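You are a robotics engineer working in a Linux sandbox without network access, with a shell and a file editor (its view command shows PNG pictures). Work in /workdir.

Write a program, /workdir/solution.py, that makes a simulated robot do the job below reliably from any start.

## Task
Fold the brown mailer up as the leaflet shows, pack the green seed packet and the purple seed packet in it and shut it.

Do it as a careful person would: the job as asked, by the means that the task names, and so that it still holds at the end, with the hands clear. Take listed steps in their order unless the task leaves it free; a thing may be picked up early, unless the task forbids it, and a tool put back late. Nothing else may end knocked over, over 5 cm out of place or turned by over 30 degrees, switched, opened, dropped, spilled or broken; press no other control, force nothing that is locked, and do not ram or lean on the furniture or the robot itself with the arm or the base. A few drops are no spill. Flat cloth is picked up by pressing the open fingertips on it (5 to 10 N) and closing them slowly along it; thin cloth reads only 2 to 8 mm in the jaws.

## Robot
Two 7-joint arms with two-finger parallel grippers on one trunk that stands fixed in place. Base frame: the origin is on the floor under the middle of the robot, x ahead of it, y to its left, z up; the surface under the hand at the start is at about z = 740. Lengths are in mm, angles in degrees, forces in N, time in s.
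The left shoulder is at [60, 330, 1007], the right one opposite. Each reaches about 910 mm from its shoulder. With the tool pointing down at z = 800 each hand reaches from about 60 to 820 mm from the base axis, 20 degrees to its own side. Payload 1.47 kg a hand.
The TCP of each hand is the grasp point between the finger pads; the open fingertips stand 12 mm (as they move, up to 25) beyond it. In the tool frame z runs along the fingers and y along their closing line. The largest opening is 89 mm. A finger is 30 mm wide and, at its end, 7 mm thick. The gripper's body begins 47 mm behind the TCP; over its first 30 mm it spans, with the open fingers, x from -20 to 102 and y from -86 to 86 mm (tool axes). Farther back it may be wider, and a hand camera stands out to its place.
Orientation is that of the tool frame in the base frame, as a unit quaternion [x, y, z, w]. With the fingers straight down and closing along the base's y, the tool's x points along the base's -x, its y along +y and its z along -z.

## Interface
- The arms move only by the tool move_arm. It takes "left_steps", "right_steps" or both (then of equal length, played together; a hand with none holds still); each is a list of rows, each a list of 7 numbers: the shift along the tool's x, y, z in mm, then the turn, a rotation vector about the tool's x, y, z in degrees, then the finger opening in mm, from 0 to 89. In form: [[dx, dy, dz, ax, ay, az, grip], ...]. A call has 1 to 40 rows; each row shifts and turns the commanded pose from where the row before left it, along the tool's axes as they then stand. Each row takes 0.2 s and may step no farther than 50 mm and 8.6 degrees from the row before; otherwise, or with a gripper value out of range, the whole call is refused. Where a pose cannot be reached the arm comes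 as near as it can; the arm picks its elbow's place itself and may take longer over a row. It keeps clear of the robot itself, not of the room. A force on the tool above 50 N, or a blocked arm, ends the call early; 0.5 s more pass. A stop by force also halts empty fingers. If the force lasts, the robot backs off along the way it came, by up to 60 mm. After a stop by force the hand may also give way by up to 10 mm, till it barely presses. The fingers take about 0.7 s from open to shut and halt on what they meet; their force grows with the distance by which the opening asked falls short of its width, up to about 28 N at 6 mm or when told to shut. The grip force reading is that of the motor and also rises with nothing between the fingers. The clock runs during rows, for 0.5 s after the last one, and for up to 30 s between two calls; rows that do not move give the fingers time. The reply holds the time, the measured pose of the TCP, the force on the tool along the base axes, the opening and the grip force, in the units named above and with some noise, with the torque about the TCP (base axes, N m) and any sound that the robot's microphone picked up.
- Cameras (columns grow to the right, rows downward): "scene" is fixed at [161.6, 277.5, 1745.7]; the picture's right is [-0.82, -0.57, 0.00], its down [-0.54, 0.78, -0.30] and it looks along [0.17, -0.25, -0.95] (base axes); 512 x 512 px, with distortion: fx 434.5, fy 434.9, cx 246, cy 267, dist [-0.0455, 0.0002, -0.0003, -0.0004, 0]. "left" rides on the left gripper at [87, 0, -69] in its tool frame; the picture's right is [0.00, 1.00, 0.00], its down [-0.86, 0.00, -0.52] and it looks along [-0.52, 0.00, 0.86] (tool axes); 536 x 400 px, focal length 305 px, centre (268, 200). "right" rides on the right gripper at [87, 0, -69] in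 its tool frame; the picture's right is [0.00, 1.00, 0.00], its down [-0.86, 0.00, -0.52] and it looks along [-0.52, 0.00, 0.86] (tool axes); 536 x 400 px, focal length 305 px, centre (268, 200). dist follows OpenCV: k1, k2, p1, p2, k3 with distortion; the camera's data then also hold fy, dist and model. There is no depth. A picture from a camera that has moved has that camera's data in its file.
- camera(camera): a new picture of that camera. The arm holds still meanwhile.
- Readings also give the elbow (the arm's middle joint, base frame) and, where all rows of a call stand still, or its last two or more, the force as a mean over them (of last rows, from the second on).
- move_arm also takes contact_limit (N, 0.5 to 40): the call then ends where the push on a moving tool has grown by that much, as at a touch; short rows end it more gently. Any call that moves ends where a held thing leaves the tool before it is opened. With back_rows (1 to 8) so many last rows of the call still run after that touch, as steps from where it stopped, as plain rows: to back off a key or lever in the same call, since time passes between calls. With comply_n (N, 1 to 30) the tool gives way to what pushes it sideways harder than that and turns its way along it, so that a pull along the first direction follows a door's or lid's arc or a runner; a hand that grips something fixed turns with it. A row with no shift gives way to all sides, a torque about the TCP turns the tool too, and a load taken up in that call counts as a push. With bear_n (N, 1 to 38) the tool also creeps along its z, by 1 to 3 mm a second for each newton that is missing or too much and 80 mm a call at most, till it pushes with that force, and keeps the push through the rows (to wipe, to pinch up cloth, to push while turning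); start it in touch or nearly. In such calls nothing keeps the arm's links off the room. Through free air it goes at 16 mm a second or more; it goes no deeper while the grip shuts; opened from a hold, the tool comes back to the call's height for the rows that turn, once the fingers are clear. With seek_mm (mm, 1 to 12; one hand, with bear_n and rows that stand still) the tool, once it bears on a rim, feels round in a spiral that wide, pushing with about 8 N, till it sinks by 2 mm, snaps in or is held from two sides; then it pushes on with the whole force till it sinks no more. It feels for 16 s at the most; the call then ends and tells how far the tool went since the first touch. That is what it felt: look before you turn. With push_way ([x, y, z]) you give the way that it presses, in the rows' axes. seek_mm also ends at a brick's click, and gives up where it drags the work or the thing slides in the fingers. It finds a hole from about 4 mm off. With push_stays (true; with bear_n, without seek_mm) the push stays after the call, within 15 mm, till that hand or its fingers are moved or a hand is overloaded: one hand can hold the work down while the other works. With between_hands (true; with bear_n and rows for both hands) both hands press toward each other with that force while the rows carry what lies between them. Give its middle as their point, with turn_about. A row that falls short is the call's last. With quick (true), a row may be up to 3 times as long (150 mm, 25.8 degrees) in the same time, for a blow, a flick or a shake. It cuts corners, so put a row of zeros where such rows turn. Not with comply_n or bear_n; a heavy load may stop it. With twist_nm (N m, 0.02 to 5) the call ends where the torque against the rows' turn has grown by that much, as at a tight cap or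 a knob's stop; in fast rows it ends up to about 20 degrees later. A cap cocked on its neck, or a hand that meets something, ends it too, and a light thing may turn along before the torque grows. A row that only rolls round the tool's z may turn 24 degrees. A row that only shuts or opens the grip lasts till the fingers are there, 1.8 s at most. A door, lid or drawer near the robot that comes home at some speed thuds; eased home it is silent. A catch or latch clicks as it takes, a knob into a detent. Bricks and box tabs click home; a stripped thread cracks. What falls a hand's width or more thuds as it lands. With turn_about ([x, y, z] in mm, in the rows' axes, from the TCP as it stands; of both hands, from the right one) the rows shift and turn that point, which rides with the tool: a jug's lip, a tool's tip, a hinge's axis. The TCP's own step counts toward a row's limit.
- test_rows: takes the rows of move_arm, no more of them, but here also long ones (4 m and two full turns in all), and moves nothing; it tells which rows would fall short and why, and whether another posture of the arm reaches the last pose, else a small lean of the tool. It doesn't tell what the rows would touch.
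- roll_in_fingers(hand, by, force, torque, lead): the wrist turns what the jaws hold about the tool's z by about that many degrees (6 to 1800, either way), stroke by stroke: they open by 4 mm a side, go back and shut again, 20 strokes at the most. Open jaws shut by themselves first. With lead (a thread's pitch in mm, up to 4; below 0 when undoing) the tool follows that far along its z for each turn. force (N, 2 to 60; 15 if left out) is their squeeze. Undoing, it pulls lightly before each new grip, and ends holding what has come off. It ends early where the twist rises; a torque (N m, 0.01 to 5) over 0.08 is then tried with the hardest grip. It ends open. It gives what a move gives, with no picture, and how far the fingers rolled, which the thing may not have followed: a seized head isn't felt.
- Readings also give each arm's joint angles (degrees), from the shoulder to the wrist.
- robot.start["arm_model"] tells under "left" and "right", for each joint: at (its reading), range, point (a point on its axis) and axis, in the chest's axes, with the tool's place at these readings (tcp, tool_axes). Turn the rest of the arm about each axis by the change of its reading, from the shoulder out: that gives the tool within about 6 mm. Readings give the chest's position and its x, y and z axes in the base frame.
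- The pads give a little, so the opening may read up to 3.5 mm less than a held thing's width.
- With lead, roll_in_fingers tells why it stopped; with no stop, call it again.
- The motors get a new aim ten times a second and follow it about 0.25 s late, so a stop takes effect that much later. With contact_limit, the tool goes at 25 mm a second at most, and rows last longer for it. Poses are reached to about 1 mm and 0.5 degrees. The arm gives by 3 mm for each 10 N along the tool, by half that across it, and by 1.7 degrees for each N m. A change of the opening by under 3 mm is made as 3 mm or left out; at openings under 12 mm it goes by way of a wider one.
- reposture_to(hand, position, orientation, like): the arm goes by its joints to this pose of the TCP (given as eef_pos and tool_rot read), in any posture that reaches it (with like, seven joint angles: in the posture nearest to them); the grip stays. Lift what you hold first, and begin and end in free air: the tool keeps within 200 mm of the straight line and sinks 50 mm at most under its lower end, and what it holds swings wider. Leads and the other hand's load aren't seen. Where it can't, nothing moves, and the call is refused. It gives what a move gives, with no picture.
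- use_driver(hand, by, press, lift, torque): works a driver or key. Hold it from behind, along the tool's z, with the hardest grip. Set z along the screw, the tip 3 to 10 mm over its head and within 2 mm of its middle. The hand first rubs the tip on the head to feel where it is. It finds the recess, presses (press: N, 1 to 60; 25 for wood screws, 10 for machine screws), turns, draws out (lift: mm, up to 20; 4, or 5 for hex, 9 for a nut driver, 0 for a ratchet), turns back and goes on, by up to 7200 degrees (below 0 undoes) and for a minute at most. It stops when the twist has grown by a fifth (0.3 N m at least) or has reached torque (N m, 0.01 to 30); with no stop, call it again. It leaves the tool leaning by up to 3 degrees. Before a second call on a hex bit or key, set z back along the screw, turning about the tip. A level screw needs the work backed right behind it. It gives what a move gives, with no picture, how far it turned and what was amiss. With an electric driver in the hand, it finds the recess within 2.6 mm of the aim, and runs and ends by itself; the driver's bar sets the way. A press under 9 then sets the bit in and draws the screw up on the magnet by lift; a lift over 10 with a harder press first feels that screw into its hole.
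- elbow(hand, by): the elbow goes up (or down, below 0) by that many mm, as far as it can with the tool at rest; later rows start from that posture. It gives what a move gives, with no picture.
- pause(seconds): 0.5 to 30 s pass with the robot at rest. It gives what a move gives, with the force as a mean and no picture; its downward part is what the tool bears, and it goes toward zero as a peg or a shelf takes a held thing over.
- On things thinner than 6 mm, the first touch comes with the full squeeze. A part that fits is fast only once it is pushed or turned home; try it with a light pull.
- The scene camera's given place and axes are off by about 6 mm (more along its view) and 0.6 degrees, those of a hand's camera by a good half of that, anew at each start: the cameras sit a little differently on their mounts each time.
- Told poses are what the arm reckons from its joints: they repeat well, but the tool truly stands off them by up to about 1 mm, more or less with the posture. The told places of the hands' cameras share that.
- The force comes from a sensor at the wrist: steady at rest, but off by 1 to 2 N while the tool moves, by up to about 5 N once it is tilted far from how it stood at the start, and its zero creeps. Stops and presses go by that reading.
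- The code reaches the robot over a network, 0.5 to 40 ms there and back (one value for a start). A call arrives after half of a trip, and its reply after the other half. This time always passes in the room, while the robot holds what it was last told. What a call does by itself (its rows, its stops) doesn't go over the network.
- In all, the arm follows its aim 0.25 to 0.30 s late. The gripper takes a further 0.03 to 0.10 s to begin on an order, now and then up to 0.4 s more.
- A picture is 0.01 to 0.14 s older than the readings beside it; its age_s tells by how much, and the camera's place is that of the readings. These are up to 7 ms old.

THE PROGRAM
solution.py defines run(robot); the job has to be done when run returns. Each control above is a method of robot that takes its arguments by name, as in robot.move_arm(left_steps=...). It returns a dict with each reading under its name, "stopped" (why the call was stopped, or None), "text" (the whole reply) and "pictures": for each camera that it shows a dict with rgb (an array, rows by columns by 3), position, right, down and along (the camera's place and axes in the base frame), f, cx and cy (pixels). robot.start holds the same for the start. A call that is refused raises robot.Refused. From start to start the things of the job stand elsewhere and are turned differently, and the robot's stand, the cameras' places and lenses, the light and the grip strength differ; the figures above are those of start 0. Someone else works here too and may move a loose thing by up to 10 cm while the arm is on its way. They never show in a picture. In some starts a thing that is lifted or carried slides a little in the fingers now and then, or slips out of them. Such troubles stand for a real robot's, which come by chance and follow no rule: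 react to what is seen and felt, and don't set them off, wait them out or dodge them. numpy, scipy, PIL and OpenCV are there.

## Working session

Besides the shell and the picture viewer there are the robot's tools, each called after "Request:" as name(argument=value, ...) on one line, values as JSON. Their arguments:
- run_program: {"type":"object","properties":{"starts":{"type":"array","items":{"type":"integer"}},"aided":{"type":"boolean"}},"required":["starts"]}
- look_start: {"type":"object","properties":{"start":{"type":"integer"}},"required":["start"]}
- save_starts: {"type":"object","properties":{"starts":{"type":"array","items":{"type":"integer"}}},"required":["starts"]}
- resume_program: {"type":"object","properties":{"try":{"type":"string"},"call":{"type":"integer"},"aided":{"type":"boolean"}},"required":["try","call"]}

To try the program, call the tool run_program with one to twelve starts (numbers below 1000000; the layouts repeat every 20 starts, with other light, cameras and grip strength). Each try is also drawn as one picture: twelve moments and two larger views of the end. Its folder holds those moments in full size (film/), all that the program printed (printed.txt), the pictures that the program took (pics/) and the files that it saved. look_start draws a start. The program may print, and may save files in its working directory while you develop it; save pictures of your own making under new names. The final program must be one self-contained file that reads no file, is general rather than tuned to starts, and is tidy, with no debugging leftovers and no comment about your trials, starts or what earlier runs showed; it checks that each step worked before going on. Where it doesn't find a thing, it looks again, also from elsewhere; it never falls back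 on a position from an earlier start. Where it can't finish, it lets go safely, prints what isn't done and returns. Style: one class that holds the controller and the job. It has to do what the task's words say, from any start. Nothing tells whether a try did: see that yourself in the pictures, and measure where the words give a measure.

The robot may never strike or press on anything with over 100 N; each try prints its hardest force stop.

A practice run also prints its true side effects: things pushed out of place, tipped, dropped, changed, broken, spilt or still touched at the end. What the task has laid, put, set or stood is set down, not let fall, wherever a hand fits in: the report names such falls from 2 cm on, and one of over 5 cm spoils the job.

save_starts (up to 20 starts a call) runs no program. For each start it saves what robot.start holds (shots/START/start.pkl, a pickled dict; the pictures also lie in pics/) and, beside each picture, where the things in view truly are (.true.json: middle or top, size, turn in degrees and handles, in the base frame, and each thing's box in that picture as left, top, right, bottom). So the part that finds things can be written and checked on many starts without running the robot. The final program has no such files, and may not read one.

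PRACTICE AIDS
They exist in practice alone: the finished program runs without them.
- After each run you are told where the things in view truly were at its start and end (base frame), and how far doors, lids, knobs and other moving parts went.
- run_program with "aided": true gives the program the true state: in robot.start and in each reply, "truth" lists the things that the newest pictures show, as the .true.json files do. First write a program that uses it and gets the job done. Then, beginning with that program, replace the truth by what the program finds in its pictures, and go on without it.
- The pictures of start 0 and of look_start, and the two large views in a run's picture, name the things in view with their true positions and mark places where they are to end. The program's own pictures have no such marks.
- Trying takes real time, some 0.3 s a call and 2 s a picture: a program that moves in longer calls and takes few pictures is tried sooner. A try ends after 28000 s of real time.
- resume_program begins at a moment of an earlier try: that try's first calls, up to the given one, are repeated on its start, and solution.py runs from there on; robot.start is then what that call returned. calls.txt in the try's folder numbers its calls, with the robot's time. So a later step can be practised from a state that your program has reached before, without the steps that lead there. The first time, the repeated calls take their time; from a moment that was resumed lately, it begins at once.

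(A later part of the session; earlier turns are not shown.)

```bash
cd /workdir; sed -n 330,620p src/e_job.py; cat dev/tail.py
```

```text
        """(hand, pose) of the grips on a packet that the arms can make, the roomiest first."""
        x, y, yaw = self.packets[colour]
        grips = []
        for hand, way in ((hand, yaw + half) for hand in hands for half in (0, 180)):
            pose = packet_grip(x, y, way, self.floor_at(x, y), 76)
            spare = self.spare(hand, [pose, moved(pose, 70 * Z)]).min()
            corners = box_points(hand_boxes(pose), CORNERS)
            room = min((corners[:, 2] - self.table - map_value(self.heights, corners)).min(), 0)
            room += min(box_distances(hand_boxes(pose), mailer_points(self.shape())).min() - 10, 0) * 10
            if spare > 5:
                far = np.linalg.norm(pose[0] - self.arms[hand]['point'][0])
                grips.append((room + min(spare, 30) - far / 10, hand, pose))
        return [grip[1:] for grip in sorted(grips, key=lambda grip: -grip[0])]

    def pick(self, colour, hands):
        """Lifts a packet a little with one of these hands, and returns that hand."""
        for height in (70, 110, 55, 150):
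            if colour not in self.packets:
                self.seek_packet(colour)
            grips = self.grips_for(colour, hands)
            if not grips:
                raise RuntimeError(f'the {colour} packet is out of reach')
            hand, pose = grips[0]
            self.let_go(hand)
            self.travel(hand, *(moved(pose, (height + more) * Z) for more in (0, 40)))
            found = self.find_packet(self.snap(hand), colour)
            if not found:
                del self.packets[colour]
                continue
            x, y, yaw = self.packets[colour] = found[0][1]
            aimed = bearing(pose[1][:, 0])
            grip = packet_grip(x, y, aimed + wrap(2 * (yaw - aimed)) / 2, self.floor_at(x, y), 76)
            if np.linalg.norm(grip[0] - pose[0]) < 20:
                break
        else:
            raise RuntimeError(f'the {colour} packet does not keep its place')
        self.move({hand: [moved(grip, 30 * Z)]}, step=20)
        if not self.move({hand: [grip]}, limit=6):
            raise RuntimeError(f'the fingers met something at the {colour} packet')
        self.load[hand] = colour
        if abs(self.set_grip(hand, 44) - PACKET[1]) > 5:
            raise RuntimeError(f'the fingers missed the {colour} packet')
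        self.seated = self.seat_in_hand(hand)
        self.move({hand: [moved(self.aim[hand], 28 * Z)]}, step=10)
        return hand

    def seat_in_hand(self, hand):
        """How far toward the camera and downward from the fingertips the held packet appears."""
        view, (position, axes, _) = self.snap(hand), self.measured(hand)
        level = axes @ turn(Y, 15)
        middle = position + reach(PACKET[1]) * axes[:, 2] - 2 * level[:, 2]
        patches = self.blobs(view, self.load[hand])
        if not patches or self.reading[hand + '_width'] < PACKET[1] - 6:
            raise RuntimeError('the packet is no longer in the fingers')
        outline = max(patches, key=cv2.contourArea)

        def score(v):
            return self.packet_overlap(view, outline, middle + level @ vec(v[0], 0, v[1]), level @ turn(Y, v[2]))

        return self.climb(score, np.zeros(3), (5, 4, 6))[0][:2]

    def set_down(self, hand, grip, sunk):
        """Lowers the held packet toward a base-frame grip and lets it go. False if it rests too high."""
        if self.move({hand: [moved(grip, (10 + max(0, sunk)) * Z)]}, limit=4):
            self.move({hand: [moved(grip, -5 * Z)]}, step=3, limit=4)
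        if self.measured(hand)[0][2] > grip[0][2] + 15 + max(0, sunk):
            self.move({hand: [moved(self.aim[hand], 12 * Z)]})
            return False
        self.set_grip(hand, 62)
        self.load[hand] = None
        self.move({hand: [moved(self.aim[hand], 75 * Z)]}, step=20)
        return True

    def park(self, colour, room, place):
        """Moves a packet to a free spot; room maps the distance from what must stay clear."""
        hand = self.pick(colour, SIGN)
        taken = self.with_packets(self.heights) > 0
        room = np.minimum.reduce([room, distance_to(taken), distance_to(~self.support) + 10,
                                  distance_to(map_of(mailer_points(self.shape())))])
        spots = MAP_POINTS[::3, ::3][room[::3, ::3] > 60]
        worth = np.minimum(np.linalg.norm(spots - place[:2], axis=1), 380) \
            - 0.3 * np.linalg.norm(spots - self.packets[colour][:2], axis=1)
        grips = [packet_grip(x, y, bearing(vec(x, y, 0) - self.arms[hand]['point'][0]) + aside, self.table + 6, 44)
                 for x, y in spots[np.argsort(-worth)][:90:3] for aside in (0, 45, -45, 90, -90)]
        goals = [moved(grip, 22 * Z) for grip, room in zip(grips, self.clearances(hand, grips)) if room.min() > 0]
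        self.travel(hand, *goals[:20])
        self.set_down(hand, moved(self.aim[hand], -28 * Z), 10)
        self.packets[colour] = vec(*self.aim[hand][0][:2], bearing(self.aim[hand][1][:, 0]))
        self.note_packets([self.snap(hand)])

    def pack(self, attempt):
        """Lays the next packet in the middle of the box, the second on the first."""
        colour = next(c for c in COLOURS if c not in self.packed)
        if attempt:
            self.look(self.idle_hand())
        if colour not in self.packets:
            self.seek_packet(colour)
        hands = sorted({hand for hand, _ in self.grips_for(colour, SIGN)},
                       key=lambda h: -SIGN[h] * (self.packets[colour][1] - self.place[1]))
        inside = self.in_box(*self.packets[colour][:2])
        hand = hands[0] if inside and hands else self.station('pack', hands[:1] or ['right'])
        for h in SIGN:
            self.let_go(h)
        self.look(OTHER[hand])
        self.pick(colour, [hand])
        self.glance(OTHER[hand])
        self.withdraw(OTHER[hand])
        if not inside:
            self.travel(hand, *(self.world(packet_grip(0, 165 * SIGN[hand], 180, z, 44)) for z in (28, 75)))
        self.lay_in(hand)
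        self.packets.pop(colour)
        self.look(hand)
        self.set_grip(hand, 89)
        self.note_packets([self.snap(hand)])
        if colour not in self.packets or np.abs(self.in_mailer(*self.packets[colour][:2]) / (12, 35)).max() > 1:
            raise RuntimeError(f'the {colour} packet does not lie in the middle of the box')
        self.packed.append(colour)

    def lay_in(self, hand):
        """Sets the held packet down in the box, clear of where the flap will come."""
        for _ in range(4):
            along, sunk = self.seat_in_hand(hand) - self.seated
            self.travel(hand, self.world(packet_grip(along - 12, 0, 180, 82 + max(0, sunk), 44)))
            place = self.place
            if self.glance(hand) and apart(self.place, place) > 15:
                continue
            along, sunk = self.seat_in_hand(hand) - self.seated
            grip = self.world(packet_grip(2 + along, 0, 180, self.floor_at(*self.place[:2]) - self.table, 44))
            self.move({hand: [moved(grip, (self.aim[hand][0][2] - grip[0][2]) * Z)]})
            if self.set_down(hand, grip, sunk):
                return
        raise RuntimeError('the packet does not go in')

    # --------------------------------------------------------------------------- shutting

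    def turn_wing_in(self, hand):
        s, name = SIGN[hand], f'{hand} wing'
        for seconds in (5, 20, 30):
            if self.angles[name] >= 89:
                return
            start = np.clip(self.angles[name] - 25, 0, 45)
            way = [wing_push(s, a, self.angles['lid']) for a in (*np.linspace(start, 90, 8), *range(95, 166, 10))]
            entry = moved(way[0], 14 * X)
            self.travel(hand, self.world(moved(entry, (0, 40 * s, 10))))
            self.go(hand, [entry] + way, step=10)
            self.call('pause', seconds=seconds)
            self.go(hand, way[-2:7:-1] + [moved(way[8], (0, 15 * s, 5)), moved(way[8], (0, 70 * s, 45))], step=15)
            self.angles[name] = 93.0
            self.look(hand, ('lid', -30, 30), (name, 0, 120))
        self.check(name, 86)

    def fold_wing(self, attempt):
        """Folds the first wing; its side is then free for a hand that holds the box by the rim."""
        if attempt:
            self.look(self.idle_hand())
        hand = self.take_up('wing', [OTHER[self.station('lid', SIGN)]], ('wing', 0, 120))
        self.turn_wing_in(hand)
        self.done.add(f'{hand} wing')

    def shut(self, attempt):
        """Folds the other wing, creases the flap, tucks it in and presses the lid home."""
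        hand = self.sides_without('wing')[0]
        s, holder = SIGN[hand], OTHER[hand]
        if attempt:
            self.look(hand, ('lid', -50, 94))
        if attempt and self.angles['lid'] < TUCKED:
            self.look(hand, ('flap', 0, 110), (f'{hand} wing', 0, 120))
        if self.angles[f'{hand} wing'] < 45:
            self.station('lid', [hand])
        self.hold(holder, rim_hold(-s), 22)
        self.let_go(hand)
        self.look(hand)
        if self.angles['lid'] < TUCKED:
            self.turn_wing_in(hand)
            if self.angles['flap'] < 45:
                self.crease_flap(hand)
            if self.angles['lid'] < 20:
                self.tip_lid(hand)
            self.tuck(hand)
        else:
            self.travel(hand, self.world(moved(lid_press(s, 70, 80, 0), 25 * Z)))
        self.press_lid(hand)
        self.let_go(holder)
        self.look(hand, ('lid', 10, 94))
        self.check('lid', TUCKED)
        self.angles['lid'] = 90.0

    def crease_flap(self, hand):
        """Pinches the flap and lays the lid back under it."""
        s, lid = SIGN[hand], self.angles['lid']
        pose = flap_pinch(s, lid, lid + self.angles['flap'], 40)
        self.travel(hand, self.world(moved(pose, -50 * pose[1][:, 2])))
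        self.ease(hand, [pose], limit=8)
        if not 1.2 < self.set_grip(hand, 0) < 6:
            raise RuntimeError('the fingers missed the flap')
        tilt = lid + self.angles['flap']
        self.go(hand, [flap_pinch(s, lid + k * (-90 - lid), tilt + k * (30 - tilt)) for k in np.linspace(0, 1, 11)],
                step=12, rest=15)
        self.go(hand, [flap_pinch(s, a, 28) for a in range(-80, -39, 10)], step=15)
        self.set_grip(hand, 30)
        self.move({hand: [moved(self.aim[hand], -50 * self.aim[hand][1][:, 2])]})
        self.angles.update({'lid': -40.0, 'flap': 64.0})
        self.look(hand, ('lid', -70, 20), ('flap', 0, 100))
        self.check('flap', 45)

    def tip_lid(self, hand):
        """Pushes the lid far enough forward that it stays leaning over the box."""
        start = self.angles['lid']
        entry = moved(lid_push(start), 14 * X)
        self.travel(hand, self.world(moved(entry, 70 * Z)))
        self.go(hand, [entry], step=20)
        self.go(hand, [lid_push(a) for a in np.linspace(start, 70, 10)], step=15, rest=5)
        self.go(hand, [lid_push(a) for a in range(60, 11, -12)] + [moved(lid_push(12), (10, 0, 50))], step=15)
        self.angles['lid'] = 29.0
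        self.look(hand, ('lid', -30, 60), ('flap', 30, 100))
        self.check('lid', 18)

    def tuck(self, hand):
        """Guides the flap in behind the front wall while the lid comes down."""
        s, lid, flap = SIGN[hand], self.angles['lid'], self.angles['flap']
        entry = tuck_grip(s, lid, flap, np.interp(lid + flap, (90, 150), (-20, 10)), slack=16)
        self.travel(hand, self.world(moved(entry, 45 * Z)))
        self.ease(hand, [entry], limit=8)
        self.ease(hand, tuck_way(s, lid), step=5, sweep=4)
        self.ease(hand, lid_way(s), step=5, sweep=4)

    def press_lid(self, hand):
        """The height at which the finger comes to rest tells whether the lid is flush."""
        home = lid_press(SIGN[hand], 93, 80, 0)
        for limit in (6, 9):
            self.go(hand, [home], step=3, limit=limit)
            gap = self.local(self.measured(hand))[0][2] - home[0][2]
            if gap < 6:
                break
        self.nudge(hand, 60 * Z, step=15)
        self.angles.update({'lid': 90.0, 'flap': 90.0})
        if gap >= 6:
            raise RuntimeError('the lid does not go home')

    # ---------------------------------------------------------------------------- the job

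    def steps(self):
        return [('find the mailer', lambda attempt: self.survey()),
                ('fold the front wall up', self.fold_front),
                ('fold the back wall up', self.fold_back),
                ('turn the first two ears in', self.fold_ears),
                ('turn the other two ears in', self.fold_ears),
                ('fold the first side', self.fold_side),
                ('fold the second side', self.fold_side),
                ('pack the green packet', self.pack),
                ('pack the purple packet', self.pack),
                ('fold the first wing', self.fold_wing),
                ('shut the lid', self.shut)]

    def perform(self, title, step):
        """Tries a step several times, each try from a fresh look. True once it has worked."""
        for attempt in range(5):
            try:
                step(attempt)
                self.shunned = []
                return True
            except (RuntimeError, self.robot.Refused) as trouble:
                print(f'{title}: {trouble}')
                self.back_off()
        return False

    def run(self):
        left = self.steps()
        while left and self.perform(*left[0]):
            left.pop(0)
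        for hand in SIGN:
            self.withdraw(hand)
        print('Not done: ' + ', '.join(title for title, _ in left) if left else 'The mailer is packed and shut.')


def run(robot):
    Packer(robot).run()


# ======================================================================= development harness
import base64, builtins, pickle, time, traceback, zlib
NOTES = []


def print(*a):
    text = ' '.join(map(str, a)); NOTES.append(text)
    if not text.startswith(('  [', '==', '  calib', '  packets', '    ')) or 'FAILS' in text or 'park' in text or 'thud' in text or ('stopped=' in text and 'held thing' not in text and 'stopped=None' not in text):
        builtins.print(text[:500])

np.set_printoptions(precision=1, suppress=True, linewidth=200)
TRUE_NAME = {'lid wing': 'wing', 'wall top': 'rim', 'outer wall': 'wall', 'tuck flap': 'flap', 'tuck': 'flap'}
SHORT = lambda n: ''.join(w[0] for w in n.split()).upper().replace('LW', 'LWi' if 'wing' in n else 'LW').replace('RW', 'RWi' if 'wing' in n else 'RW')


def digest(truth):
    things = truth['things'] if isinstance(truth, dict) else (truth or [])
    out = dict(angles={}, packets=[], place=None)
    for t in things:
        n = t['name']
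        if n == 'brown mailer':
            out['place'] = vec(*t['centre'][:2], wrap(t['yaw'] + 90)); out['tilt'] = t['tilt']
        elif n == 'seed packet':
            out['packets'].append((*t['centre'], t['yaw'] + 90, t['tilt']))
        elif n.startswith('brown mailer') and 'now' in t:
            n = n[13:]
            for a, b in TRUE_NAME.items():
                n = n.replace(a, b)
            out['angles'][n] = t['now']
    return out


class Proxy:
    def __init__(s, robot, n):
        s.r, s.n, s.start, s.Refused, s.truth, s.t, s.log = robot, n, robot.start, robot.Refused, None, 0, []

    def __getattr__(s, name):
        def call(**k):
            if TESTROWS and name == 'move_arm' and max(map(len, (v for v in k.values() if isinstance(v, list)))) > 8:
                s.n += 1
                t = s.r.test_rows(**{a: b for a, b in k.items() if a.endswith('steps')})
                'every row' in t['text'] or builtins.print(s.n, t['text'][:300])
            s.n += 1
            r = getattr(s.r, name)(**k)
            s.t = r.get('time_s', s.t)
            if name == 'test_rows':
                if 'every row' not in r['text']:
                    print(f"  [{s.n}] test_rows {r['text'][:130]}")
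            elif name == 'camera':
                s.truth = r.get('truth')
            else:
                import inspect
                where = '<'.join(f.function for f in inspect.stack(0)[1:8] if f.function not in ('call', 'move', 'go', 'nudge', 'perform', 'run', 'job'))
                s.log.append(f"{s.n} {s.t:.0f}s {where} " + ' | '.join(
                    f"{h[0]} {vec(*r[h + '_eef_pos'])} w{r[h + '_width']:.1f} F{vec(*r[h + '_wrist_force'])}" for h in SIGN) + f" {r.get('stopped') or ''} {'CLICK' * ('click' in r['text'])}")
                if r.get('stopped') and 'contact_limit' not in k or 'heard' in r['text'] or 'out of reach' in r['text']:
                    t = r['text']
                    print(f"  [{s.n}] {where}: stopped={r.get('stopped')}", t[t.find('heard'):][:40].split('\n')[0] if 'heard' in t else '', [l for l in t.split('\n') if 'out of reach' in l] or '', *([vec(*r[h + '_joint angles']) for h in SIGN] if 'out of reach' in t else []))
            return r
        return call


class Dev(Packer):
    KEYS = ('arms', 'aim', 'zero', 'duty', 'load', 'white', 'mount', 'table', 'blocked', 'support', 'heights', 'place', 'angles', 'packets', 'packed', 'done', 'seated')

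    def read_arm(self, hand):
        return None if STATE else super().read_arm(hand)

    def snap(self, hand):
        view = super().snap(hand)
        view['n'] = self.robot.n
        self.seen.append(dict(n=self.robot.n, hand=hand, hands=view['hands'], truth=digest(self.robot.truth), poses={h: self.measured(h) for h in SIGN},
                              **pickle.loads(pickle.dumps({k: getattr(self, k) for k in ('place', 'angles', 'mount', 'white', 'table', 'packets', 'packed', 'load')}))))
        return view

    def fit(self, *a, **k):
        self.q = super().fit(*a, **k)
        return self.q

    def compare(self, text):
        t = digest(self.robot.truth)
        text += f' q={self.q:.2f} at {self.place}'
        if t['place'] is not None:
            text += f" err {self.place - t['place']}" + (f" tilt {t['tilt']}" if t['tilt'] else '')
        text += ' ' + ' '.join(f"{SHORT(n)}={self.angles[n]:.0f}/{a:.0f}" for n, a in t['angles'].items() if abs(self.angles[n] - a) > (7 if n.endswith(('rim', 'inner wall')) else 3.5) or n in self.asked)
        if not t['angles']:
            text += ' '.join(f"{SHORT(n)}={self.angles[n]:.0f}" for n in self.asked)
        print(text)

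    def glance(self, hand, *folds):
        ok = super().glance(hand, *folds)
        self.asked = [f[0] for f in folds]
        self.seen[-1]['folds'] = folds
        self.compare(f"  [{self.robot.n}] {hand[0]} {'sees' if ok else 'FAILS'}")
        return ok

    def move(self, paths, *a, **k):
        r = super().move(paths, *a, **k)
        import inspect
        stack = [f.function for f in inspect.stack(0)[1:9]]
        if PEEK and set(stack) & set(PEEK) and not {'travel', 'withdraw', 'look', 'pinch', 'bring'} & set(stack):
            hand = next(iter(paths))
            self.robot.camera(camera=hand); t = digest(self.robot.truth); self.seen.append(dict(n=self.robot.n, hand=hand, truth=t, hands=[hand_boxes(self.measured(h)) for h in SIGN],
                **pickle.loads(pickle.dumps({k: getattr(self, k) for k in ('place', 'angles', 'mount', 'white', 'table', 'packets', 'packed', 'load')}))))
            now = {SHORT(n): round(a) for n, a in t['angles'].items()}
            if t['place'] is not None:
                now['at'] = (*np.round(t['place']).astype(int).tolist(), t['tilt'])
            new = {k: v for k, v in now.items() if self.peeked.get(k) != v}; self.peeked.update(now)
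            p = self.local(self.measured(hand))
            print(f"    {self.robot.n} {hand[0]} tip{p[0] + p[1][:, 2] * reach(p[2])} w{p[2]:.1f} F{self.force(hand)}", *(f'{k}={v}' for k, v in sorted(new.items())))
        return r

    def calibrate(self):
        try:
            super().calibrate()
        finally:
            self.asked = []
            self.compare(f"  calibrated table {self.table:.1f} {self.mount['left']} {self.mount['right']}")

    def bring(self, place):
        print(f'  [{self.robot.n}] bring {self.place} -> {place} by {self.carriers(place)}')
        super().bring(place)

    def park(self, colour, *a):
        print(f'  [{self.robot.n}] park {colour} from {self.packets[colour]}')
        super().park(colour, *a)
        print(f'  [{self.robot.n}] parked at {self.packets[colour]}', digest(self.robot.truth)['packets'])

    def seat_in_hand(self, hand):
        r = super().seat_in_hand(hand)
        print(f'  [{self.robot.n}] in hand {vec(*r)}', digest(self.robot.truth)['packets'])
        return r

    def back_off(self):
        print('    ', ' < '.join(f'{f.name}:{f.lineno}' for f in traceback.extract_tb(__import__('sys').exc_info()[2])[:0:-1] if f.name != 'call'), f'[{self.robot.n}]')
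        self.fails += 1
        if self.fails > MAX_FAILS:
            raise KeyboardInterrupt
        super().back_off()

    def job(self):
        self.seen, self.fails, self.asked, self.q, first = [], 0, [], 0, 0
        self.peeked = {}
        if STATE:
            state = pickle.loads(zlib.decompress(base64.b64decode(STATE)))
            first, self.robot.n = state.pop('step'), state.pop('n')
            self.__dict__.update(state)
        try:
            for i, (title, step) in list(enumerate(self.steps()))[first:LAST + 1]:
                print(f'== {i} {title} call {self.robot.n} t={self.robot.t:.0f} cpu={time.process_time():.0f}')
                if not self.perform(title, step):
                    print('GAVE UP'); break
                if self.robot.log[-1].split()[0] != str(self.robot.n):
                    self.reading = self.robot.pause(seconds=0.5)
                pickle.dump({**{k: getattr(self, k) for k in self.KEYS}, 'step': i + 1, 'n': self.robot.n}, open(f'state{i + 1}.pkl', 'wb'))
                if i == 0:
                    print('  packets', self.packets, 'white', self.white)
            else:
                if LAST >= len(self.steps()) - 1:
                    for hand in SIGN:
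                        self.withdraw(hand)
                    print(f'ALL DONE t={self.robot.t:.0f} cpu={time.process_time():.0f}')
        except KeyboardInterrupt:
            print('too many failures')
        except Exception:
            print(traceback.format_exc())
        open('notes.txt', 'w').write('\n'.join(NOTES) + '\n')
        pickle.dump(self.seen, open('seen.pkl', 'wb'))
        open('log.txt', 'w').write('\n'.join(self.robot.log) + '\n')


def run(robot):
    Dev(Proxy(robot, 0)).job()
```

```bash
cd /workdir; cat runs/059_start101/notes.txt | cut -c1-260 | head -70; cat /tmp/sv.py
```

```text
== 0 find the mailer call 0 t=0 cpu=0
  calibrated table 740.0 [-0.7 -3.9 -0.4 -0.2 -0.  -0.4] [-0.5 -0.2  6.8  0.1  0.   0.1] q=0.97 at [348.9  58.3 -10.8] err [ 0.9 -0.7  0.2] 
  packets {'green': array([ 434.5, -174.2,   57.6]), 'purple': array([ 541.2, -214.1,   39.8])} white {'left': array([0.9, 0.9, 0.8]), 'right': array([0.9, 0.9, 0.8])}
== 1 fold the front wall up call 31 t=46 cpu=2
  [36] l sees q=0.88 at [347.6  57.9 -11.2] err [-0.4 -1.1 -0.2] 
  [46] r sees q=0.91 at [348.9  58.6 -11. ] err [-0.1  0.6 -0. ] 
  [54] lift_edge<<genexpr>: stopped=stopped in row 1 (left hand): the force on the tool passed its limit at 50 N (the readings are from after the stop); the commanded pose is now the measured one  
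fold the front wall up: stopped in row 1 (left hand): the force on the tool passed its limit at 50 N (the readings are from after the stop); the commanded pose is now the measured one
     after_stop:751 < move:736 < move:2063 < go:764 < nudge:772 < lift_edge:1486 < <genexpr>:1459 < fold_front:1459 [54]
  [61] r sees q=0.94 at [352.2  56.8 -10.6] err [ 0.2 -1.2  0.4] FW=30/-0
  [64] l sees q=0.60 at [350.6  54.2 -10.8] err [-1.4 -3.8  0.2] FW=30/-0
  [76] r sees q=0.65 at [352.5  57.7 -10.5] err [-0.5  0.7  0.5] FW=28/-0
  [88] r sees q=0.91 at [353.1  55.9 -10.6] err [-0.9 -1.1  0.4] FW=33/-0 RFE=-10/0
fold the front wall up: the front wall stands at 33 degrees only
     check:1443 < fold_front:1470 [88]
  [94] r sees q=0.94 at [353.7  56.  -10.5] err [-0.3 -1.   0.5] RFE=-9/0 FW=0/-0 LFE=-14/0
fold the front wall up: there is no room on the table for this step
     station:1336 < fold_front:1451 [94]
  [99] r sees q=0.94 at [353.4  56.  -10.5] err [-0.6 -1.   0.5] RFE=-7/0 FW=0/-0 LFE=-10/0
fold the front wall up: there is no room on the table for this step
     station:1336 < fold_front:1451 [99]
  [102] r sees q=0.96 at [353.5  56.3 -10.5] err [-0.5 -0.7  0.5] RFE=-5/0 FW=0/-0 LFE=-6/0
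  [107] l sees q=0.91 at [352.   56.7 -10.9] err [-2.  -0.3  0.1] 
  [117] r sees q=0.90 at [354.7  56.1 -10.7] err [-0.3  0.1 -0.7] 
fold the front wall up: 35 is not a number from 0.5 to 30
     _answer:53 < drive_home:1439 < fold_front:1465 [139]
too many failures
exec(open('/workdir/dev/vis.py').read().split("if __name__")[0])
R=records('059_start110'); ns=sorted(R)
for k in (0,4,8):
    rs=[R[n] for n in ns[k:k+4]]; views=[load(r) for r in rs]
    C.search(views[::2], vec(450, 50, 0), (280, 460, 180)); p=C.place.copy()
    q=C.fit(views[::2],(14,9,6)); print(p,C.place,q,[r['truth']['place'] for r in rs][0])
    C.place=vec(436,16,-13); print('   true start', C.fit(views[::2],(14,9,6)), C.place, [round(C.fit([v],(14,9,6)),2) for v in views[::2]])
```

```bash
cd /workdir; grep -n "lift_edge" runs/059_start101/log.txt | cut -c1-230 | head -30; echo; grep -n "lift_edge" runs/059_start115/log.txt | cut -c1-230 | head -40; head -30 runs/059_start115/notes.txt | cut -c1-250
```

```text
26:47 69s lift_edge<<genexpr><fold_front l [388.1  50.3 761.2] w89.1 F[-3.9  1.7 22.7] | r [273.6  43.3 759. ] w88.9 F[ 0.3  0.1 -0.2]  
27:48 70s lift_edge<<genexpr> l [388.1  50.3 761.2] w89.1 F[-4.   1.6 22.8] | r [273.4  42.9 754.3] w88.9 F[-0.1 -1.2  3.6]  
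28:49 71s bear<lift_edge l [388.1  50.3 761.2] w89.1 F[-3.8  1.9 22.6] | r [273.3  42.9 754.2] w89.1 F[ 0.  -1.1  3.2]  
29:50 72s lift_edge<<genexpr> l [388.1  50.3 761.2] w89.1 F[-3.8  1.7 22.8] | r [278.9  42.3 754.2] w88.9 F[-1.6  0.2  2.7]  
30:51 73s lift_edge<<genexpr> l [388.1  50.3 761.2] w89.1 F[-3.8  1.6 22.5] | r [279.6  42.4 754.1] w88.9 F[-3.9 -0.1  3. ]  
31:52 74s lift_edge<<genexpr> l [388.4  50.2 761.2] w89.1 F[-3.3  1.5 22.5] | r [279.9  42.2 754.2] w89.1 F[-6.8  0.2  2.4]  
32:53 74s lift_edge<<genexpr> l [388.6  50.2 761.2] w89.1 F[-2.5  1.3 21.7] | r [280.2  42.5 754.2] w89.1 F[-8.9  0.3  3.8]  
33:54 75s lift_edge<<genexpr> l [390.   50.8 761.8] w88.9 F[-0.1 -0.1  2.3] | r [280.6  42.7 754.3] w88.9 F[-0.2  0.3  0.3] stopped in row 1 (left hand): the force on the tool passed its limit at 50 N (the readings are from after 
75:118 188s lift_edge<<genexpr><fold_front l [393.9  49.3 761.4] w89.1 F[-3.8  2.6 22.6] | r [279.4  39.7 758.5] w88.9 F[-0.1  0.2 -0.4]  
76:119 189s lift_edge<<genexpr> l [393.9  49.3 761.4] w89.1 F[-3.5  2.6 22.5] | r [279.5  40.1 753.9] w88.9 F[-0.5 -1.4  3.7]  
77:120 190s bear<lift_edge l [393.9  49.3 761.4] w89.1 F[-3.6  2.5 22.5] | r [279.5  40.2 753.8] w88.9 F[-0.5 -1.3  3.5]  
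78:121 190s bear<lift_edge l [393.9  49.3 761.4] w89.1 F[-3.6  2.6 22.5] | r [279.5  40.2 753.8] w88.9 F[-0.5 -1.3  3.6]  
79:122 191s bear<lift_edge l [393.9  49.3 761.4] w89.1 F[-3.5  2.6 22.4] | r [279.3  40.2 754.1] w88.9 F[0.1 0.  0.7]  
80:123 192s bear<lift_edge l [393.9  49.3 761.4] w89.1 F[-3.5  2.8 22.6] | r [279.2  40.2 754. ] w88.9 F[ 0.4 -0.1  1.9]  
81:124 193s lift_edge<<genexpr> l [393.9  49.3 761.4] w89.1 F[-3.6  2.5 22.3] | r [284.9  39.4 754. ] w88.9 F[-1.4  1.   2.5]  
82:125 194s lift_edge<<genexpr> l [394.   49.3 761.4] w89.1 F[-3.4  2.4 22.3] | r [285.1  39.5 753.9] w88.9 F[-4.4  0.9  3.3]  
83:126 194s lift_edge<<genexpr> l [394.4  49.1 761.4] w89.1 F[-2.5  1.8 21.7] | r [285.6  39.1 754. ] w89.1 F[-6.7  1.9  1.6]  
84:127 195s lift_edge<<genexpr> l [394.5  49.  761.6] w89.1 F[-1.4  0.9 21. ] | r [286.1  38.9 754. ] w89.1 F[-8.6  1.6  2.5]  
85:128 196s lift_edge<<genexpr> l [395.5  48.8 761.4] w89.1 F[ 0.8  0.4 19.9] | r [287.   38.6 753.8] w89.1 F[-10.5   1.5   2.8]  
86:129 197s lift_edge<<genexpr> l [396.2  48.6 761.4] w89.1 F[ 1.4 -0.1 19.5] | r [287.7  38.3 753.8] w89.1 F[-11.7   0.3   3.7]  
87:130 197s lift_edge<<genexpr> l [397.   48.7 761.4] w89.1 F[ 3.  -0.8 18.7] | r [288.5  38.  753.9] w89.1 F[-11.7   1.4   1.3]  
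88:131 199s lift_edge<<genexpr><fold_front l [398.1  48.5 761.5] w89.1 F[ 4.8 -0.8 17.7] | r [311.6  32.7 799.9] w89.1 F[-7.  -0.2  2.8]  
89:132 200s lift_edge<<genexpr> l [398.1  48.6 761.5] w89.1 F[ 4.7 -0.9 17.9] | r [277.7  40.2 800.3] w88.9 F[ 0.  -0.3  0. ]  

138:191 244s lift_edge<<genexpr><fold_front l [482.1  48.7 761.6] w89.3 F[-2.7  1.4 20.2] | r [373.6  17.  759. ] w88.8 F[ 0.7  0.  -0.1]  
139:192 245s lift_edge<<genexpr> l [482.1  48.7 761.6] w89.3 F[-2.6  1.3 20.2] | r [373.8  17.3 754.9] w88.8 F[-0.1 -1.   3.6]  
140:193 246s bear<lift_edge l [482.1  48.7 761.6] w89.3 F[-2.6  1.3 20.4] | r [373.8  17.3 754.8] w88.8 F[ 0.  -1.2  3.7]  
141:194 247s bear<lift_edge l [482.1  48.7 761.6] w89.3 F[-2.6  1.2 20.2] | r [373.8  17.3 754.8] w88.8 F[-0.3 -1.1  4.1]  
142:195 248s bear<lift_edge l [482.1  48.7 761.6] w89.3 F[-2.7  1.3 20.3] | r [373.8  17.3 754.9] w88.8 F[ 0.8 -0.4  2.2]  
143:196 248s lift_edge<<genexpr> l [482.1  48.7 761.6] w89.3 F[-2.6  1.4 20.3] | r [378.8  17.1 754.7] w88.8 F[-0.8  0.3  2.7]  
144:197 249s lift_edge<<genexpr> l [482.1  48.7 761.6] w89.3 F[-2.5  1.2 20. ] | r [380.2  17.5 754.4] w88.8 F[-2.2 -0.3  3.5]  
145:198 250s lift_edge<<genexpr> l [482.1  48.7 761.6] w89.3 F[-2.5  1.2 20.3] | r [380.3  17.6 754.4] w88.8 F[-4.2  0.8  2.2]  
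146:199 251s lift_edge<<genexpr> l [482.1  48.7 761.6] w89.3 F[-2.3  1.  19.9] | r [380.5  17.7 754.2] w89.3 F[-7.8 -0.1  3.7]  
147:200 252s lift_edge<<genexpr> l [482.9  48.8 762.2] w88.8 F[-1.3  0.7  0. ] | r [381.2  17.5 754.5] w88.8 F[ 0.9 -0.2  1.2] stopped in row 1 (left hand): the force on the tool passed its limit at 50 N (the readings are from aft
163:224 293s lift_edge<<genexpr><fold_front l [487.5  49.6 761.6] w89.3 F[-4.9  1.8 22.3] | r [376.7  16.2 758.4] w88.8 F[ 0.3  0.  -0.4]  
164:225 294s lift_edge<<genexpr> l [487.5  49.6 761.6] w89.3 F[-4.7  2.  22.1] | r [377.5  16.4 754.5] w88.8 F[-0.1 -0.8  3.6]  
165:226 294s bear<lift_edge l [487.5  49.6 761.6] w89.3 F[-4.7  2.2 21.9] | r [377.5  16.4 754.5] w88.8 F[-0.2 -0.7  3.6]  
166:227 295s bear<lift_edge l [487.5  49.6 761.6] w89.3 F[-4.5  2.  21.8] | r [377.5  16.4 754.5] w88.8 F[-0.3 -0.6  3.7]  
167:228 296s bear<lift_edge l [487.5  49.6 761.6] w89.3 F[-4.6  2.1 22. ] | r [377.4  16.5 754.6] w88.8 F[ 0.3 -0.8  2. ]  
168:229 297s lift_edge<<genexpr> l [487.5  49.6 761.6] w89.3 F[-4.5  1.9 22. ] | r [382.4  16.9 754.8] w88.8 F[-1.3  0.4  2.7]  
169:230 298s lift_edge<<genexpr> l [487.5  49.6 761.6] w89.3 F[-4.3  2.  21.8] | r [383.1  17.1 754.4] w88.8 F[-1.7 -0.1  2.8]  
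170:231 298s lift_edge<<genexpr> l [487.5  49.6 761.6] w89.3 F[-4.4  1.9 21.9] | r [383.4  16.9 754.4] w88.8 F[-4.4 -0.1  2.7]  
171:232 299s lift_edge<<genexpr> l [487.6  49.6 761.6] w89.3 F[-3.9  1.9 21.6] | r [383.6  17.  754.2] w89.3 F[-7.9 -0.6  3.6]  
172:233 300s lift_edge<<genexpr> l [487.7  49.6 761.6] w89.3 F[-3.7  1.6 21.3] | r [383.9  16.9 754.4] w89.3 F[-10.   -2.1   5. ]  
173:234 301s lift_edge<<genexpr> l [488.9  49.6 761.5] w89.3 F[-0.9  0.4 20.1] | r [385.2  16.8 754.3] w89.3 F[-10.9  -2.2   3.7]  
174:235 301s lift_edge<<genexpr> l [489.6  49.8 761.4] w89.3 F[ 0.4  0.2 19.7] | r [386.   16.8 754.3] w89.3 F[-12.2  -2.1   4.2]  
175:236 302s lift_edge<<genexpr> l [490.   49.9 761.4] w89.3 F[ 1.4 -0.1 19.3] | r [386.5  16.8 754.4] w89.3 F[-12.2  -1.8   2.4]  
176:237 304s lift_edge<<genexpr><fold_front l [491.1  50.1 761.4] w89.3 F[ 3.3  0.4 18.6] | r [410.2  17.5 801.6] w89.3 F[-6.6 -1.5  2.9]  
177:238 305s lift_edge<<genexpr> l [491.1  50.2 761.4] w89.3 F[ 2.7  0.9 19. ] | r [376.2  16.4 802.4] w88.8 F[ 0.2  0.  -0.6]  
== 0 find the mailer call 0 t=0 cpu=0
  calibrated table 740.0 [ -5.2  -4.3 -10.9   0.2   0.1  -0.3] [ 2.   0.7 -6.5  0.3 -0.6 -0.2] q=0.96 at [470.4  44.6  60.9] err [ 0.4  0.6 -0.1] 
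  packets {'green': array([ 632.9, -219. ,  127.7]), 'purple': array([ 344.3, -163.5,   31.4])} white {'left': array([1. , 1. , 0.9]), 'right': array([1.1, 1. , 1. ])}
== 1 fold the front wall up call 31 t=46 cpu=2
  [31] bring [470.4  44.6  60.9] -> [430.  25.  10.] by ['left', 'right']
  [34] l sees q=0.67 at [470.4  44.6  61.5] err [0.4 0.6 0.5] 
  [60] l sees q=0.96 at [452.2  27.5  28.6] err [-0.8 -0.5  0.6] 
  [60] bring [452.2  27.5  28.6] -> [430.  25.  10.] by ['left', 'right']
  [63] l sees q=0.87 at [453.2  28.2  29.1] err [0.2 0.2 1.1] 
  [87] l sees q=0.97 at [442.   25.8  18.7] err [-1.  -1.2 -0.3] 
  [87] bring [442.   25.8  18.7] -> [430.  25.  10.] by ['left', 'right']
  [90] l sees q=0.84 at [443.3  26.7  19.3] err [ 0.3 -0.3  0.3] 
  [117] l sees q=0.97 at [437.   24.9  14.8] err [-0.  -1.1 -0.2] 
  [117] bring [437.   24.9  14.8] -> [430.  25.  10.] by ['left', 'right']
  [120] l sees q=0.82 at [438.   25.7  15.4] err [ 1.  -0.3  0.4] 
  [144] l sees q=0.98 at [433.2  24.7  12.5] err [ 0.2 -0.3  0.5] 
fold the front wall up: the right hand finds no free way
     travel:868 < hover:1360 < hold:1373 < fold_front:1453 [146]
  [149] r sees q=0.98 at [434.7  26.8  12.4] err [1.7 1.8 0.4] FW=0/0
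  [149] bring [434.7  26.8  12.4] -> [445.  55.   0.] by ['left', 'right']
  [152] l sees q=0.80 at [434.4  25.2  13. ] err [1.4 0.2 1. ] 
  [176] l sees q=0.97 at [442.1  47.6   2.9] err [ 0.1 -0.4 -0.1] 
  [179] l sees q=0.86 at [442.8  48.2   3. ] err [0.8 0.2 0. ] 
  [190] r sees q=0.91 at [443.1  50.2   2.6] err [-0.9  3.2 -0.4] 
  [200] lift_edge<<genexpr>: stopped=stopped in row 1 (left hand): the force on the tool passed its limit at 50 N (the readings are from after the stop); the commanded pose is now the measured one  
fold the front wall up: stopped in row 1 (left hand): the force on the tool passed its limit at 50 N (the readings are from after the stop); the commanded pose is now the measured one
     after_stop:751 < move:736 < move:2063 < go:764 < nudge:772 < lift_edge:1486 < <genexpr>:1459 < fold_front:1459 [200]
  [207] r sees q=0.98 at [446.5  48.7   2.9] err [ 1.5  0.7 -0.1] FW=0/0
  [212] l sees q=0.83 at [445.3  47.4   3.2] err [ 0.3 -0.6  0.2] 
  [223] r sees q=0.92 at [446.3  49.5   2.7] err [-0.7  2.5 -0.3] 
```

```bash
cd /workdir; grep -l "passed its limit" runs/*/notes.txt runs/*/printed.txt | tail -20; grep -h "passed its limit" runs/0[4-5]*/notes.txt | grep "^  \[" | cut -c1-200; for r in 056_start106 056_start112 056_start120 059_start103 059_start105 059_start108; do echo $r; grep -n "lift_edge" runs/$r/log.txt | sed 's/lift_edge<<genexpr>//' | cut -c1-150 | tail -9; done
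```

```text
runs/059_start101/notes.txt
runs/059_start108/notes.txt
runs/059_start115/notes.txt
runs/010_start7/printed.txt
runs/026_start7/printed.txt
runs/027_start7/printed.txt
runs/059_start101/printed.txt
runs/059_start108/printed.txt
runs/059_start115/printed.txt
  [54] lift_edge<<genexpr>: stopped=stopped in row 1 (left hand): the force on the tool passed its limit at 50 N (the readings are from after the stop); the commanded pose is now the measured one  
  [496] travel<look<drag_tab_down<fold_side: stopped=stopped in row 6 (left hand): the force on the tool passed its limit at 50 N (the readings are from after the stop); the commanded pose is now the 
  [200] lift_edge<<genexpr>: stopped=stopped in row 1 (left hand): the force on the tool passed its limit at 50 N (the readings are from after the stop); the commanded pose is now the measured one  
056_start106
31:52 73s lift_edge l [394.1 100.2 761.7] w89.3 F[-2.4  1.2 23.4] | r [283.3 110.7 754.3] w88.9 F[-1.4  1.6  1.7]  
32:53 74s lift_edge l [394.1 100.2 761.7] w89.3 F[-2.5  1.3 23.5] | r [283.5 110.7 754.2] w88.9 F[-3.8  1.5  2.6]  
33:54 74s lift_edge l [394.3 100.1 761.7] w89.3 F[-1.9  0.9 23.1] | r [283.7 110.2 754.2] w88.9 F[-5.6  3.6  0.7]  
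34:55 75s lift_edge l [394.4 100.  761.7] w89.3 F[-1.6  0.7 23. ] | r [283.9 110.4 753.8] w89.3 F[-7.7  2.3  2.9]  
35:56 76s lift_edge l [394.8  99.6 761.7] w89.3 F[ 0.   0.  22.1] | r [284.7 109.5 754. ] w89.3 F[-10.1   3.3   1.5]  
36:57 77s lift_edge l [395.1  99.5 761.7] w89.3 F[ 0.4 -0.3 22. ] | r [285.  109.3 754. ] w89.3 F[-10.1   3.1   1.3]  
37:58 77s lift_edge l [395.5  99.6 761.9] w89.3 F[ 1.4 -0.8 21.4] | r [285.5 108.9 753.7] w89.3 F[-11.1   3.5   1.7]  
38:59 79s  l [396.5  99.  761.6] w89.3 F[ 3.1 -1.6 20. ] | r [306.8 100.9 799.8] w89.3 F[-8.3  0.4  4. ]  
39:60 80s lift_edge l [396.5  99.  761.6] w89.3 F[ 3.  -1.7 20.2] | r [276.  112.9 799.4] w88.9 F[ 0.2  0.2 -0.1]  
056_start112
116:160 217s lift_edge l [490.3 226.1 761.2] w89.2 F[-2.8  0.5 23.6] | r [390.9 185.4 754. ] w88.8 F[-4.2 -1.1  2.9]  
117:161 218s lift_edge l [490.4 226.1 761.2] w89.2 F[-2.6  0.4 23.6] | r [391.  185.5 753.9] w89.2 F[-6.7 -1.2  3.6]  
118:162 218s lift_edge l [490.6 226.1 761.2] w89.2 F[-1.7  0.3 22.9] | r [391.1 185.7 753.9] w89.2 F[-9.3 -2.6  3.2]  
119:163 219s lift_edge l [492.  226.3 761.1] w89.2 F[ 0.7  0.3 21.3] | r [392.9 186.3 753.9] w89.2 F[-9.4 -3.   4. ]  
120:164 220s lift_edge l [492.5 226.4 761.1] w89.2 F[ 2.   0.3 20.8] | r [393.5 186.1 753.8] w89.2 F[-11.8  -3.9   3.9]  
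121:165 220s lift_edge l [492.4 226.7 761.2] w89.2 F[ 1.9  0.5 21. ] | r [393.6 186.1 753.8] w89.2 F[-11.7  -3.7   3.7]  
122:166 221s lift_edge l [492.7 226.7 761.2] w89.2 F[ 2.5  0.3 20.6] | r [393.8 186.2 753.9] w89.2 F[-11.7  -3.5   2.2]  
123:167 222s  l [493.9 227.2 761.3] w89.2 F[ 4.8  0.5 19.9] | r [418.2 189.3 801.5] w89.2 F[-6.5 -1.7  3.6]  
124:168 225s lift_edge l [493.8 227.2 761.3] w89.2 F[ 4.3  0.5 20.3] | r [385.2 184.1 800.3] w88.8 F[-0.2  0.2  0.1]  
056_start120
53:79 106s lift_edge l [361.3 148.2 761.4] w89.2 F[-3.   1.3 23.5] | r [255.9 117.9 754.5] w88.8 F[-3.3  0.3  2.9]  
54:80 107s lift_edge l [361.3 148.2 761.4] w89.2 F[-3.   1.4 23.3] | r [256.  118.  754.4] w88.8 F[-5.6  0.5  3.3]  
55:81 108s lift_edge l [361.4 148.2 761.4] w89.2 F[-2.8  1.3 23.2] | r [256.1 118.1 754.3] w89.2 F[-7.4 -0.9  4.2]  
56:82 108s lift_edge l [362.6 148.4 761.2] w89.2 F[-0.5  0.7 21.7] | r [257.5 117.9 754.1] w89.2 F[-8.5 -1.2  3. ]  
57:83 109s lift_edge l [362.8 148.4 761.2] w89.2 F[-0.3  0.8 21.7] | r [257.8 117.9 754.1] w89.2 F[-10.4  -0.9   3.1]  
58:84 110s lift_edge l [363.4 148.3 761.2] w89.2 F[ 1.1  0.7 21.1] | r [258.7 117.8 754.1] w89.2 F[-11.9  -1.9   3.7]  
59:85 110s lift_edge l [363.8 148.4 761.2] w89.2 F[ 1.8  0.6 20.6] | r [259.1 117.8 754. ] w89.2 F[-12.5  -2.1   4.2]  
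60:86 112s  l [365.5 148.5 761.5] w89.2 F[ 4.7  0.3 18.2] | r [282.2 116.5 799.6] w89.2 F[-7.4 -2.3  3.5]  
61:87 114s lift_edge l [365.4 148.6 761.4] w89.2 F[ 4.4  0.3 18.7] | r [248.5 118.1 800.1] w88.8 F[0.1 0.3 0.2]  
059_start103
69:101 128s  l [269.5  23.9 754.3] w89.1 F[-0.9  1.5  3.4] | r [381.4  42.4 761.6] w89.1 F[-2.5 -2.4 23.5]  
70:102 129s  l [274.6  26.  754.5] w88.7 F[-1.2 -0.5  1.9] | r [381.4  42.4 761.6] w89.1 F[-2.7 -2.4 23.4]  
71:103 129s  l [274.9  26.2 754.4] w88.7 F[-4.9 -2.9  2.3] | r [381.4  42.4 761.6] w89.1 F[-2.4 -2.2 23.3]  
72:104 130s  l [275.1  26.4 754.3] w89.1 F[-7.1 -3.6  2.5] | r [381.5  42.5 761.6] w89.1 F[-2.  -1.7 23.1]  
73:105 131s  l [275.9  27.3 754.1] w89.1 F[-10.   -3.6   3.4] | r [382.3  42.9 761.6] w89.1 F[-0.5 -0.4 21.9]  
74:106 132s  l [276.4  27.6 754. ] w89.1 F[-10.9  -4.3   3.5] | r [382.7  43.1 761.6] w89.1 F[ 0.2  0.4 21.3]  
75:107 132s  l [277.2  28.1 754.4] w89.1 F[-10.4  -4.3   1.6] | r [383.3  43.1 761.7] w89.1 F[ 1.6  1.3 20.5]  
76:108 134s <fold_front l [296.7  38.  799.1] w89.1 F[-7.7 -1.   3.3] | r [384.2  43.1 761.4] w89.1 F[ 3.5  1.  21.1]  
77:109 135s  l [265.8  22.4 799.2] w88.7 F[-0.1 -0.1  0.1] | r [384.2  43.1 761.4] w89.1 F[ 3.3  1.3 21.1]  
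059_start105
55:81 106s  l [465.8 235.  761.7] w89.2 F[-3.  -0.3 22.7] | r [382.6 162.9 753.9] w88.8 F[-4.  -1.6  3.8]  
56:82 106s  l [465.8 235.  761.7] w89.2 F[-2.7 -0.3 22.5] | r [382.7 163.  753.7] w89.2 F[-7.  -5.5  6. ]  
57:83 107s  l [466.8 235.4 761.6] w89.2 F[-1.3  1.2 21.3] | r [383.5 163.7 753.9] w89.2 F[-8.  -5.6  5.1]  
58:84 108s  l [467.6 235.9 761.6] w89.2 F[ 0.   1.9 20.9] | r [385.1 164.5 753.6] w89.2 F[-8.9 -6.1  4.2]  
59:85 109s  l [468.1 236.2 761.6] w89.2 F[ 1.1  2.1 20.4] | r [385.7 164.4 753.7] w89.2 F[-10.3  -7.3   4.9]  
60:86 110s  l [468.6 236.6 761.6] w89.2 F[ 1.7  2.2 20.2] | r [386.  164.6 753.7] w89.2 F[-10.4  -7.1   3.7]  
61:87 110s  l [468.8 236.6 761.6] w89.2 F[ 2.1  2.4 20. ] | r [386.2 164.6 753.7] w89.2 F[-10.6  -7.2   3.7]  
62:88 112s <fold_front l [470.6 237.7 761.6] w89.2 F[ 5.1  3.  19. ] | r [407.8 173.9 799.8] w88.8 F[-5.9 -3.9  2.8]  
63:89 113s  l [470.5 237.7 761.6] w89.2 F[ 4.7  3.1 19.4] | r [377.1 159.3 801.4] w88.4 F[-0.3  0.2  0.3]  
059_start108
28:48 67s  l [471.1 215.2 761.5] w89.3 F[-3.5  1.8 22.9] | r [369.8 175.7 754. ] w88.7 F[-5.2 -0.6  3.2]  
29:49 68s  l [471.1 215.2 761.5] w89.3 F[-3.4  1.9 22.9] | r [370.1 175.7 753.8] w89.3 F[-8.  -2.1  4.6]  
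30:50 69s  l [471.5 215.2 761.5] w89.3 F[-2.5  1.7 22.5] | r [370.5 175.6 753.7] w89.3 F[-9.2 -2.   3.8]  
31:51 70s  l [472.  215.3 761.5] w89.3 F[-0.6  1.6 21.4] | r [371.1 175.9 753.5] w89.3 F[-10.8  -3.7   4.9]  
32:52 70s  l [472.9 215.8 761.4] w89.3 F[ 1.1  1.6 20.8] | r [372.2 176.  753.8] w89.3 F[-11.7  -2.7   3.5]  
33:53 71s  l [473.2 215.9 761.4] w89.3 F[ 1.5  1.6 20.6] | r [372.5 176.  753.7] w89.3 F[-12.3  -4.4   4.3]  
34:54 72s  l [473.5 215.8 761.6] w89.3 F[ 2.3  1.5 20.5] | r [372.6 175.9 753.7] w89.3 F[-12.1  -2.5   2.2]  
35:55 73s <fold_front l [475.  215.6 761.3] w89.3 F[ 4.2  1.2 20.9] | r [396.9 178.6 801.2] w88.7 F[-6.2 -1.4  2.9]  
36:56 74s  l [475.  215.6 761.3] w89.3 F[ 4.1  1.  20.8] | r [363.5 174.  800.6] w88.7 F[-0.3  0.   0. ]  
```

```bash
cd /workdir; cat dev/mk3.py; cat dev/x2.py; cat dev/mk2.py; ls runs/059_start101 runs/059_start101/film
```

```text
"""mk3.py RUN CALL EXP [k=v ...]: the harness, its state as at CALL of RUN, running exp(c, **opts) of dev/EXP.py"""
import sys, glob, zlib, base64, pickle
run, call, exp = sys.argv[1], int(sys.argv[2]), sys.argv[3]
o = {k: eval(v) for k, v in (a.split('=', 1) for a in sys.argv[4:])}
src = ''.join(open(f'/workdir/src/{n}.py').read() for n in ('a_geometry', 'b_poses', 'c_motion', 'd_vision', 'd2_finding', 'e_job'))
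d = glob.glob(f'/workdir/runs/{run}*')[0]
states = [pickle.load(open(f, 'rb')) for f in glob.glob(d + '/state*.pkl')]
state = max((s for s in states if s['n'] <= call), key=lambda s: s['n'])
R = pickle.load(open(d + '/seen.pkl', 'rb')); before = [r for r in R if r['n'] <= call][-1]; after = [r for r in R if r['n'] > call]
state.update({k: before[k] for k in ('angles', 'packets', 'packed', 'load')}, place=(after[0] if after else before)['place'], n=call)
if before['truth']['angles']: state['angles'] = {**state['angles'], **before['truth']['angles']}
src += f"\nLAST = 99\nMAX_FAILS = 0\nPEEK = {o.pop('peek', None)!r}\nTESTROWS = 0\nSTATE = {base64.b64encode(zlib.compress(pickle.dumps(state))).decode()!r}\n" + open('/workdir/dev/tail.py').read()
src += open(f'/workdir/dev/{exp}.py').read() + f'''

def run(robot):
    global print
    c = Dev(Proxy(robot, 0))
    def step(attempt):
        c.aim = {{h: c.measured(h) for h in SIGN}}
        exp(c, **{o!r})
    c.steps = lambda: [('exp', step)] * 20
    c.perform = lambda title, step: step(0)
    print = lambda *a: (NOTES.append(' '.join(map(str, a))), builtins.print(*a))
    c.job()
'''
open('/workdir/solution.py', 'w').write(src); compile(src, 's', 'exec')
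def show(c, hand, tag):
    c.robot.camera(camera=hand); a = digest(c.robot.truth)['angles']; p = c.local(c.measured(hand))
    print(tag, p[0] + p[1][:, 2] * reach(p[2]), f'w{p[2]:.1f}', c.force(hand), *(f"{a.get(hand + ' ' + n, np.nan):.1f}" for n in ('wall', 'rim', 'inner wall')), 'clicks', c.clicked)


def exp(c, hand='left', push=(15, 25, 32, 38)):
    s, holder = SIGN[hand], OTHER[hand]
    c.duty = {hand: None, holder: 'pinch'}; c.aim[holder] = opened(moved(c.aim[holder], -2.5 * Z), 0)
    catch = side_catch(s)
    c.travel(hand, c.world(moved(catch[0], (0, 10 * s, 55))))
    c.go(hand, catch[:1], step=15)
    c.tare(hand)
    c.ease(hand, catch[1:], limit=15)
    c.drive_home(hand, rim_crease(s), 10, 10)
    show(c, hand, 'crease')
    for k, pose in enumerate(side_roll(s)):
        c.ease(hand, [pose], limit=20, sweep=4)
        if k > 3: show(c, hand, 'roll')
    c.set_grip(hand, 0)
    show(c, hand, 'shut')
    c.go(hand, side_clamp(s), sweep=2, rest=1)
    show(c, hand, 'clamp')
    for k in range(5):
        c.nudge(hand, -2.5 * Z)
        show(c, hand, 'push')
        if c.force(hand)[2] > 36: break
    c.nudge(hand, (c.measured(hand)[0][2] - c.aim[hand][0][2] - 1.5) * Z)
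    show(c, hand, 'relax')
    c.set_grip(hand, 25)
    c.nudge(hand, 66 * Z, step=20)
    show(c, hand, 'out')
"""mk2.py [last=N] [fails=N] [from=RUN:STEP] | final : builds solution.py"""
import sys, glob, zlib, base64, pickle
o = dict(a.split('=') for a in sys.argv[1:] if '=' in a)
src = ''.join(open(f'/workdir/src/{n}.py').read() for n in ('a_geometry', 'b_poses', 'c_motion', 'd_vision', 'd2_finding', 'e_job'))
if 'final' not in sys.argv:
    state = None
    if 'from' in o:
        run, step = o['from'].split(':'); raw = open(glob.glob(f'/workdir/runs/{run}*/state{step}.pkl')[0], 'rb').read()
        state = base64.b64encode(zlib.compress(raw)).decode(); print('resume', glob.glob(f'/workdir/runs/{run}*/state{step}.pkl')[0], 'call', pickle.loads(raw)['n'])
    src += f"\nLAST = {o.get('last', 99)}\nMAX_FAILS = {o.get('fails', 0)}\nPEEK = {o['peek'].split(',') if 'peek' in o else None}\nTESTROWS = {o.get('testrows', 0)}\nSTATE = {state!r}\n" + open('/workdir/dev/tail.py').read()
open('/workdir/solution.py', 'w').write(src); compile(src, 's', 'exec')
runs/059_start101:
calls.txt
film
film.png
log.txt
notes.txt
pics
printed.txt
seen.pkl
solution.py
state1.pkl

runs/059_start101/film:
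00_0s.png
01_13s.png
02_33s.png
03_45s.png
04_66s.png
05_77s.png
06_95s.png
07_106s.png
08_146s.png
09_165s.png
10_195s.png
11_211s.png
```

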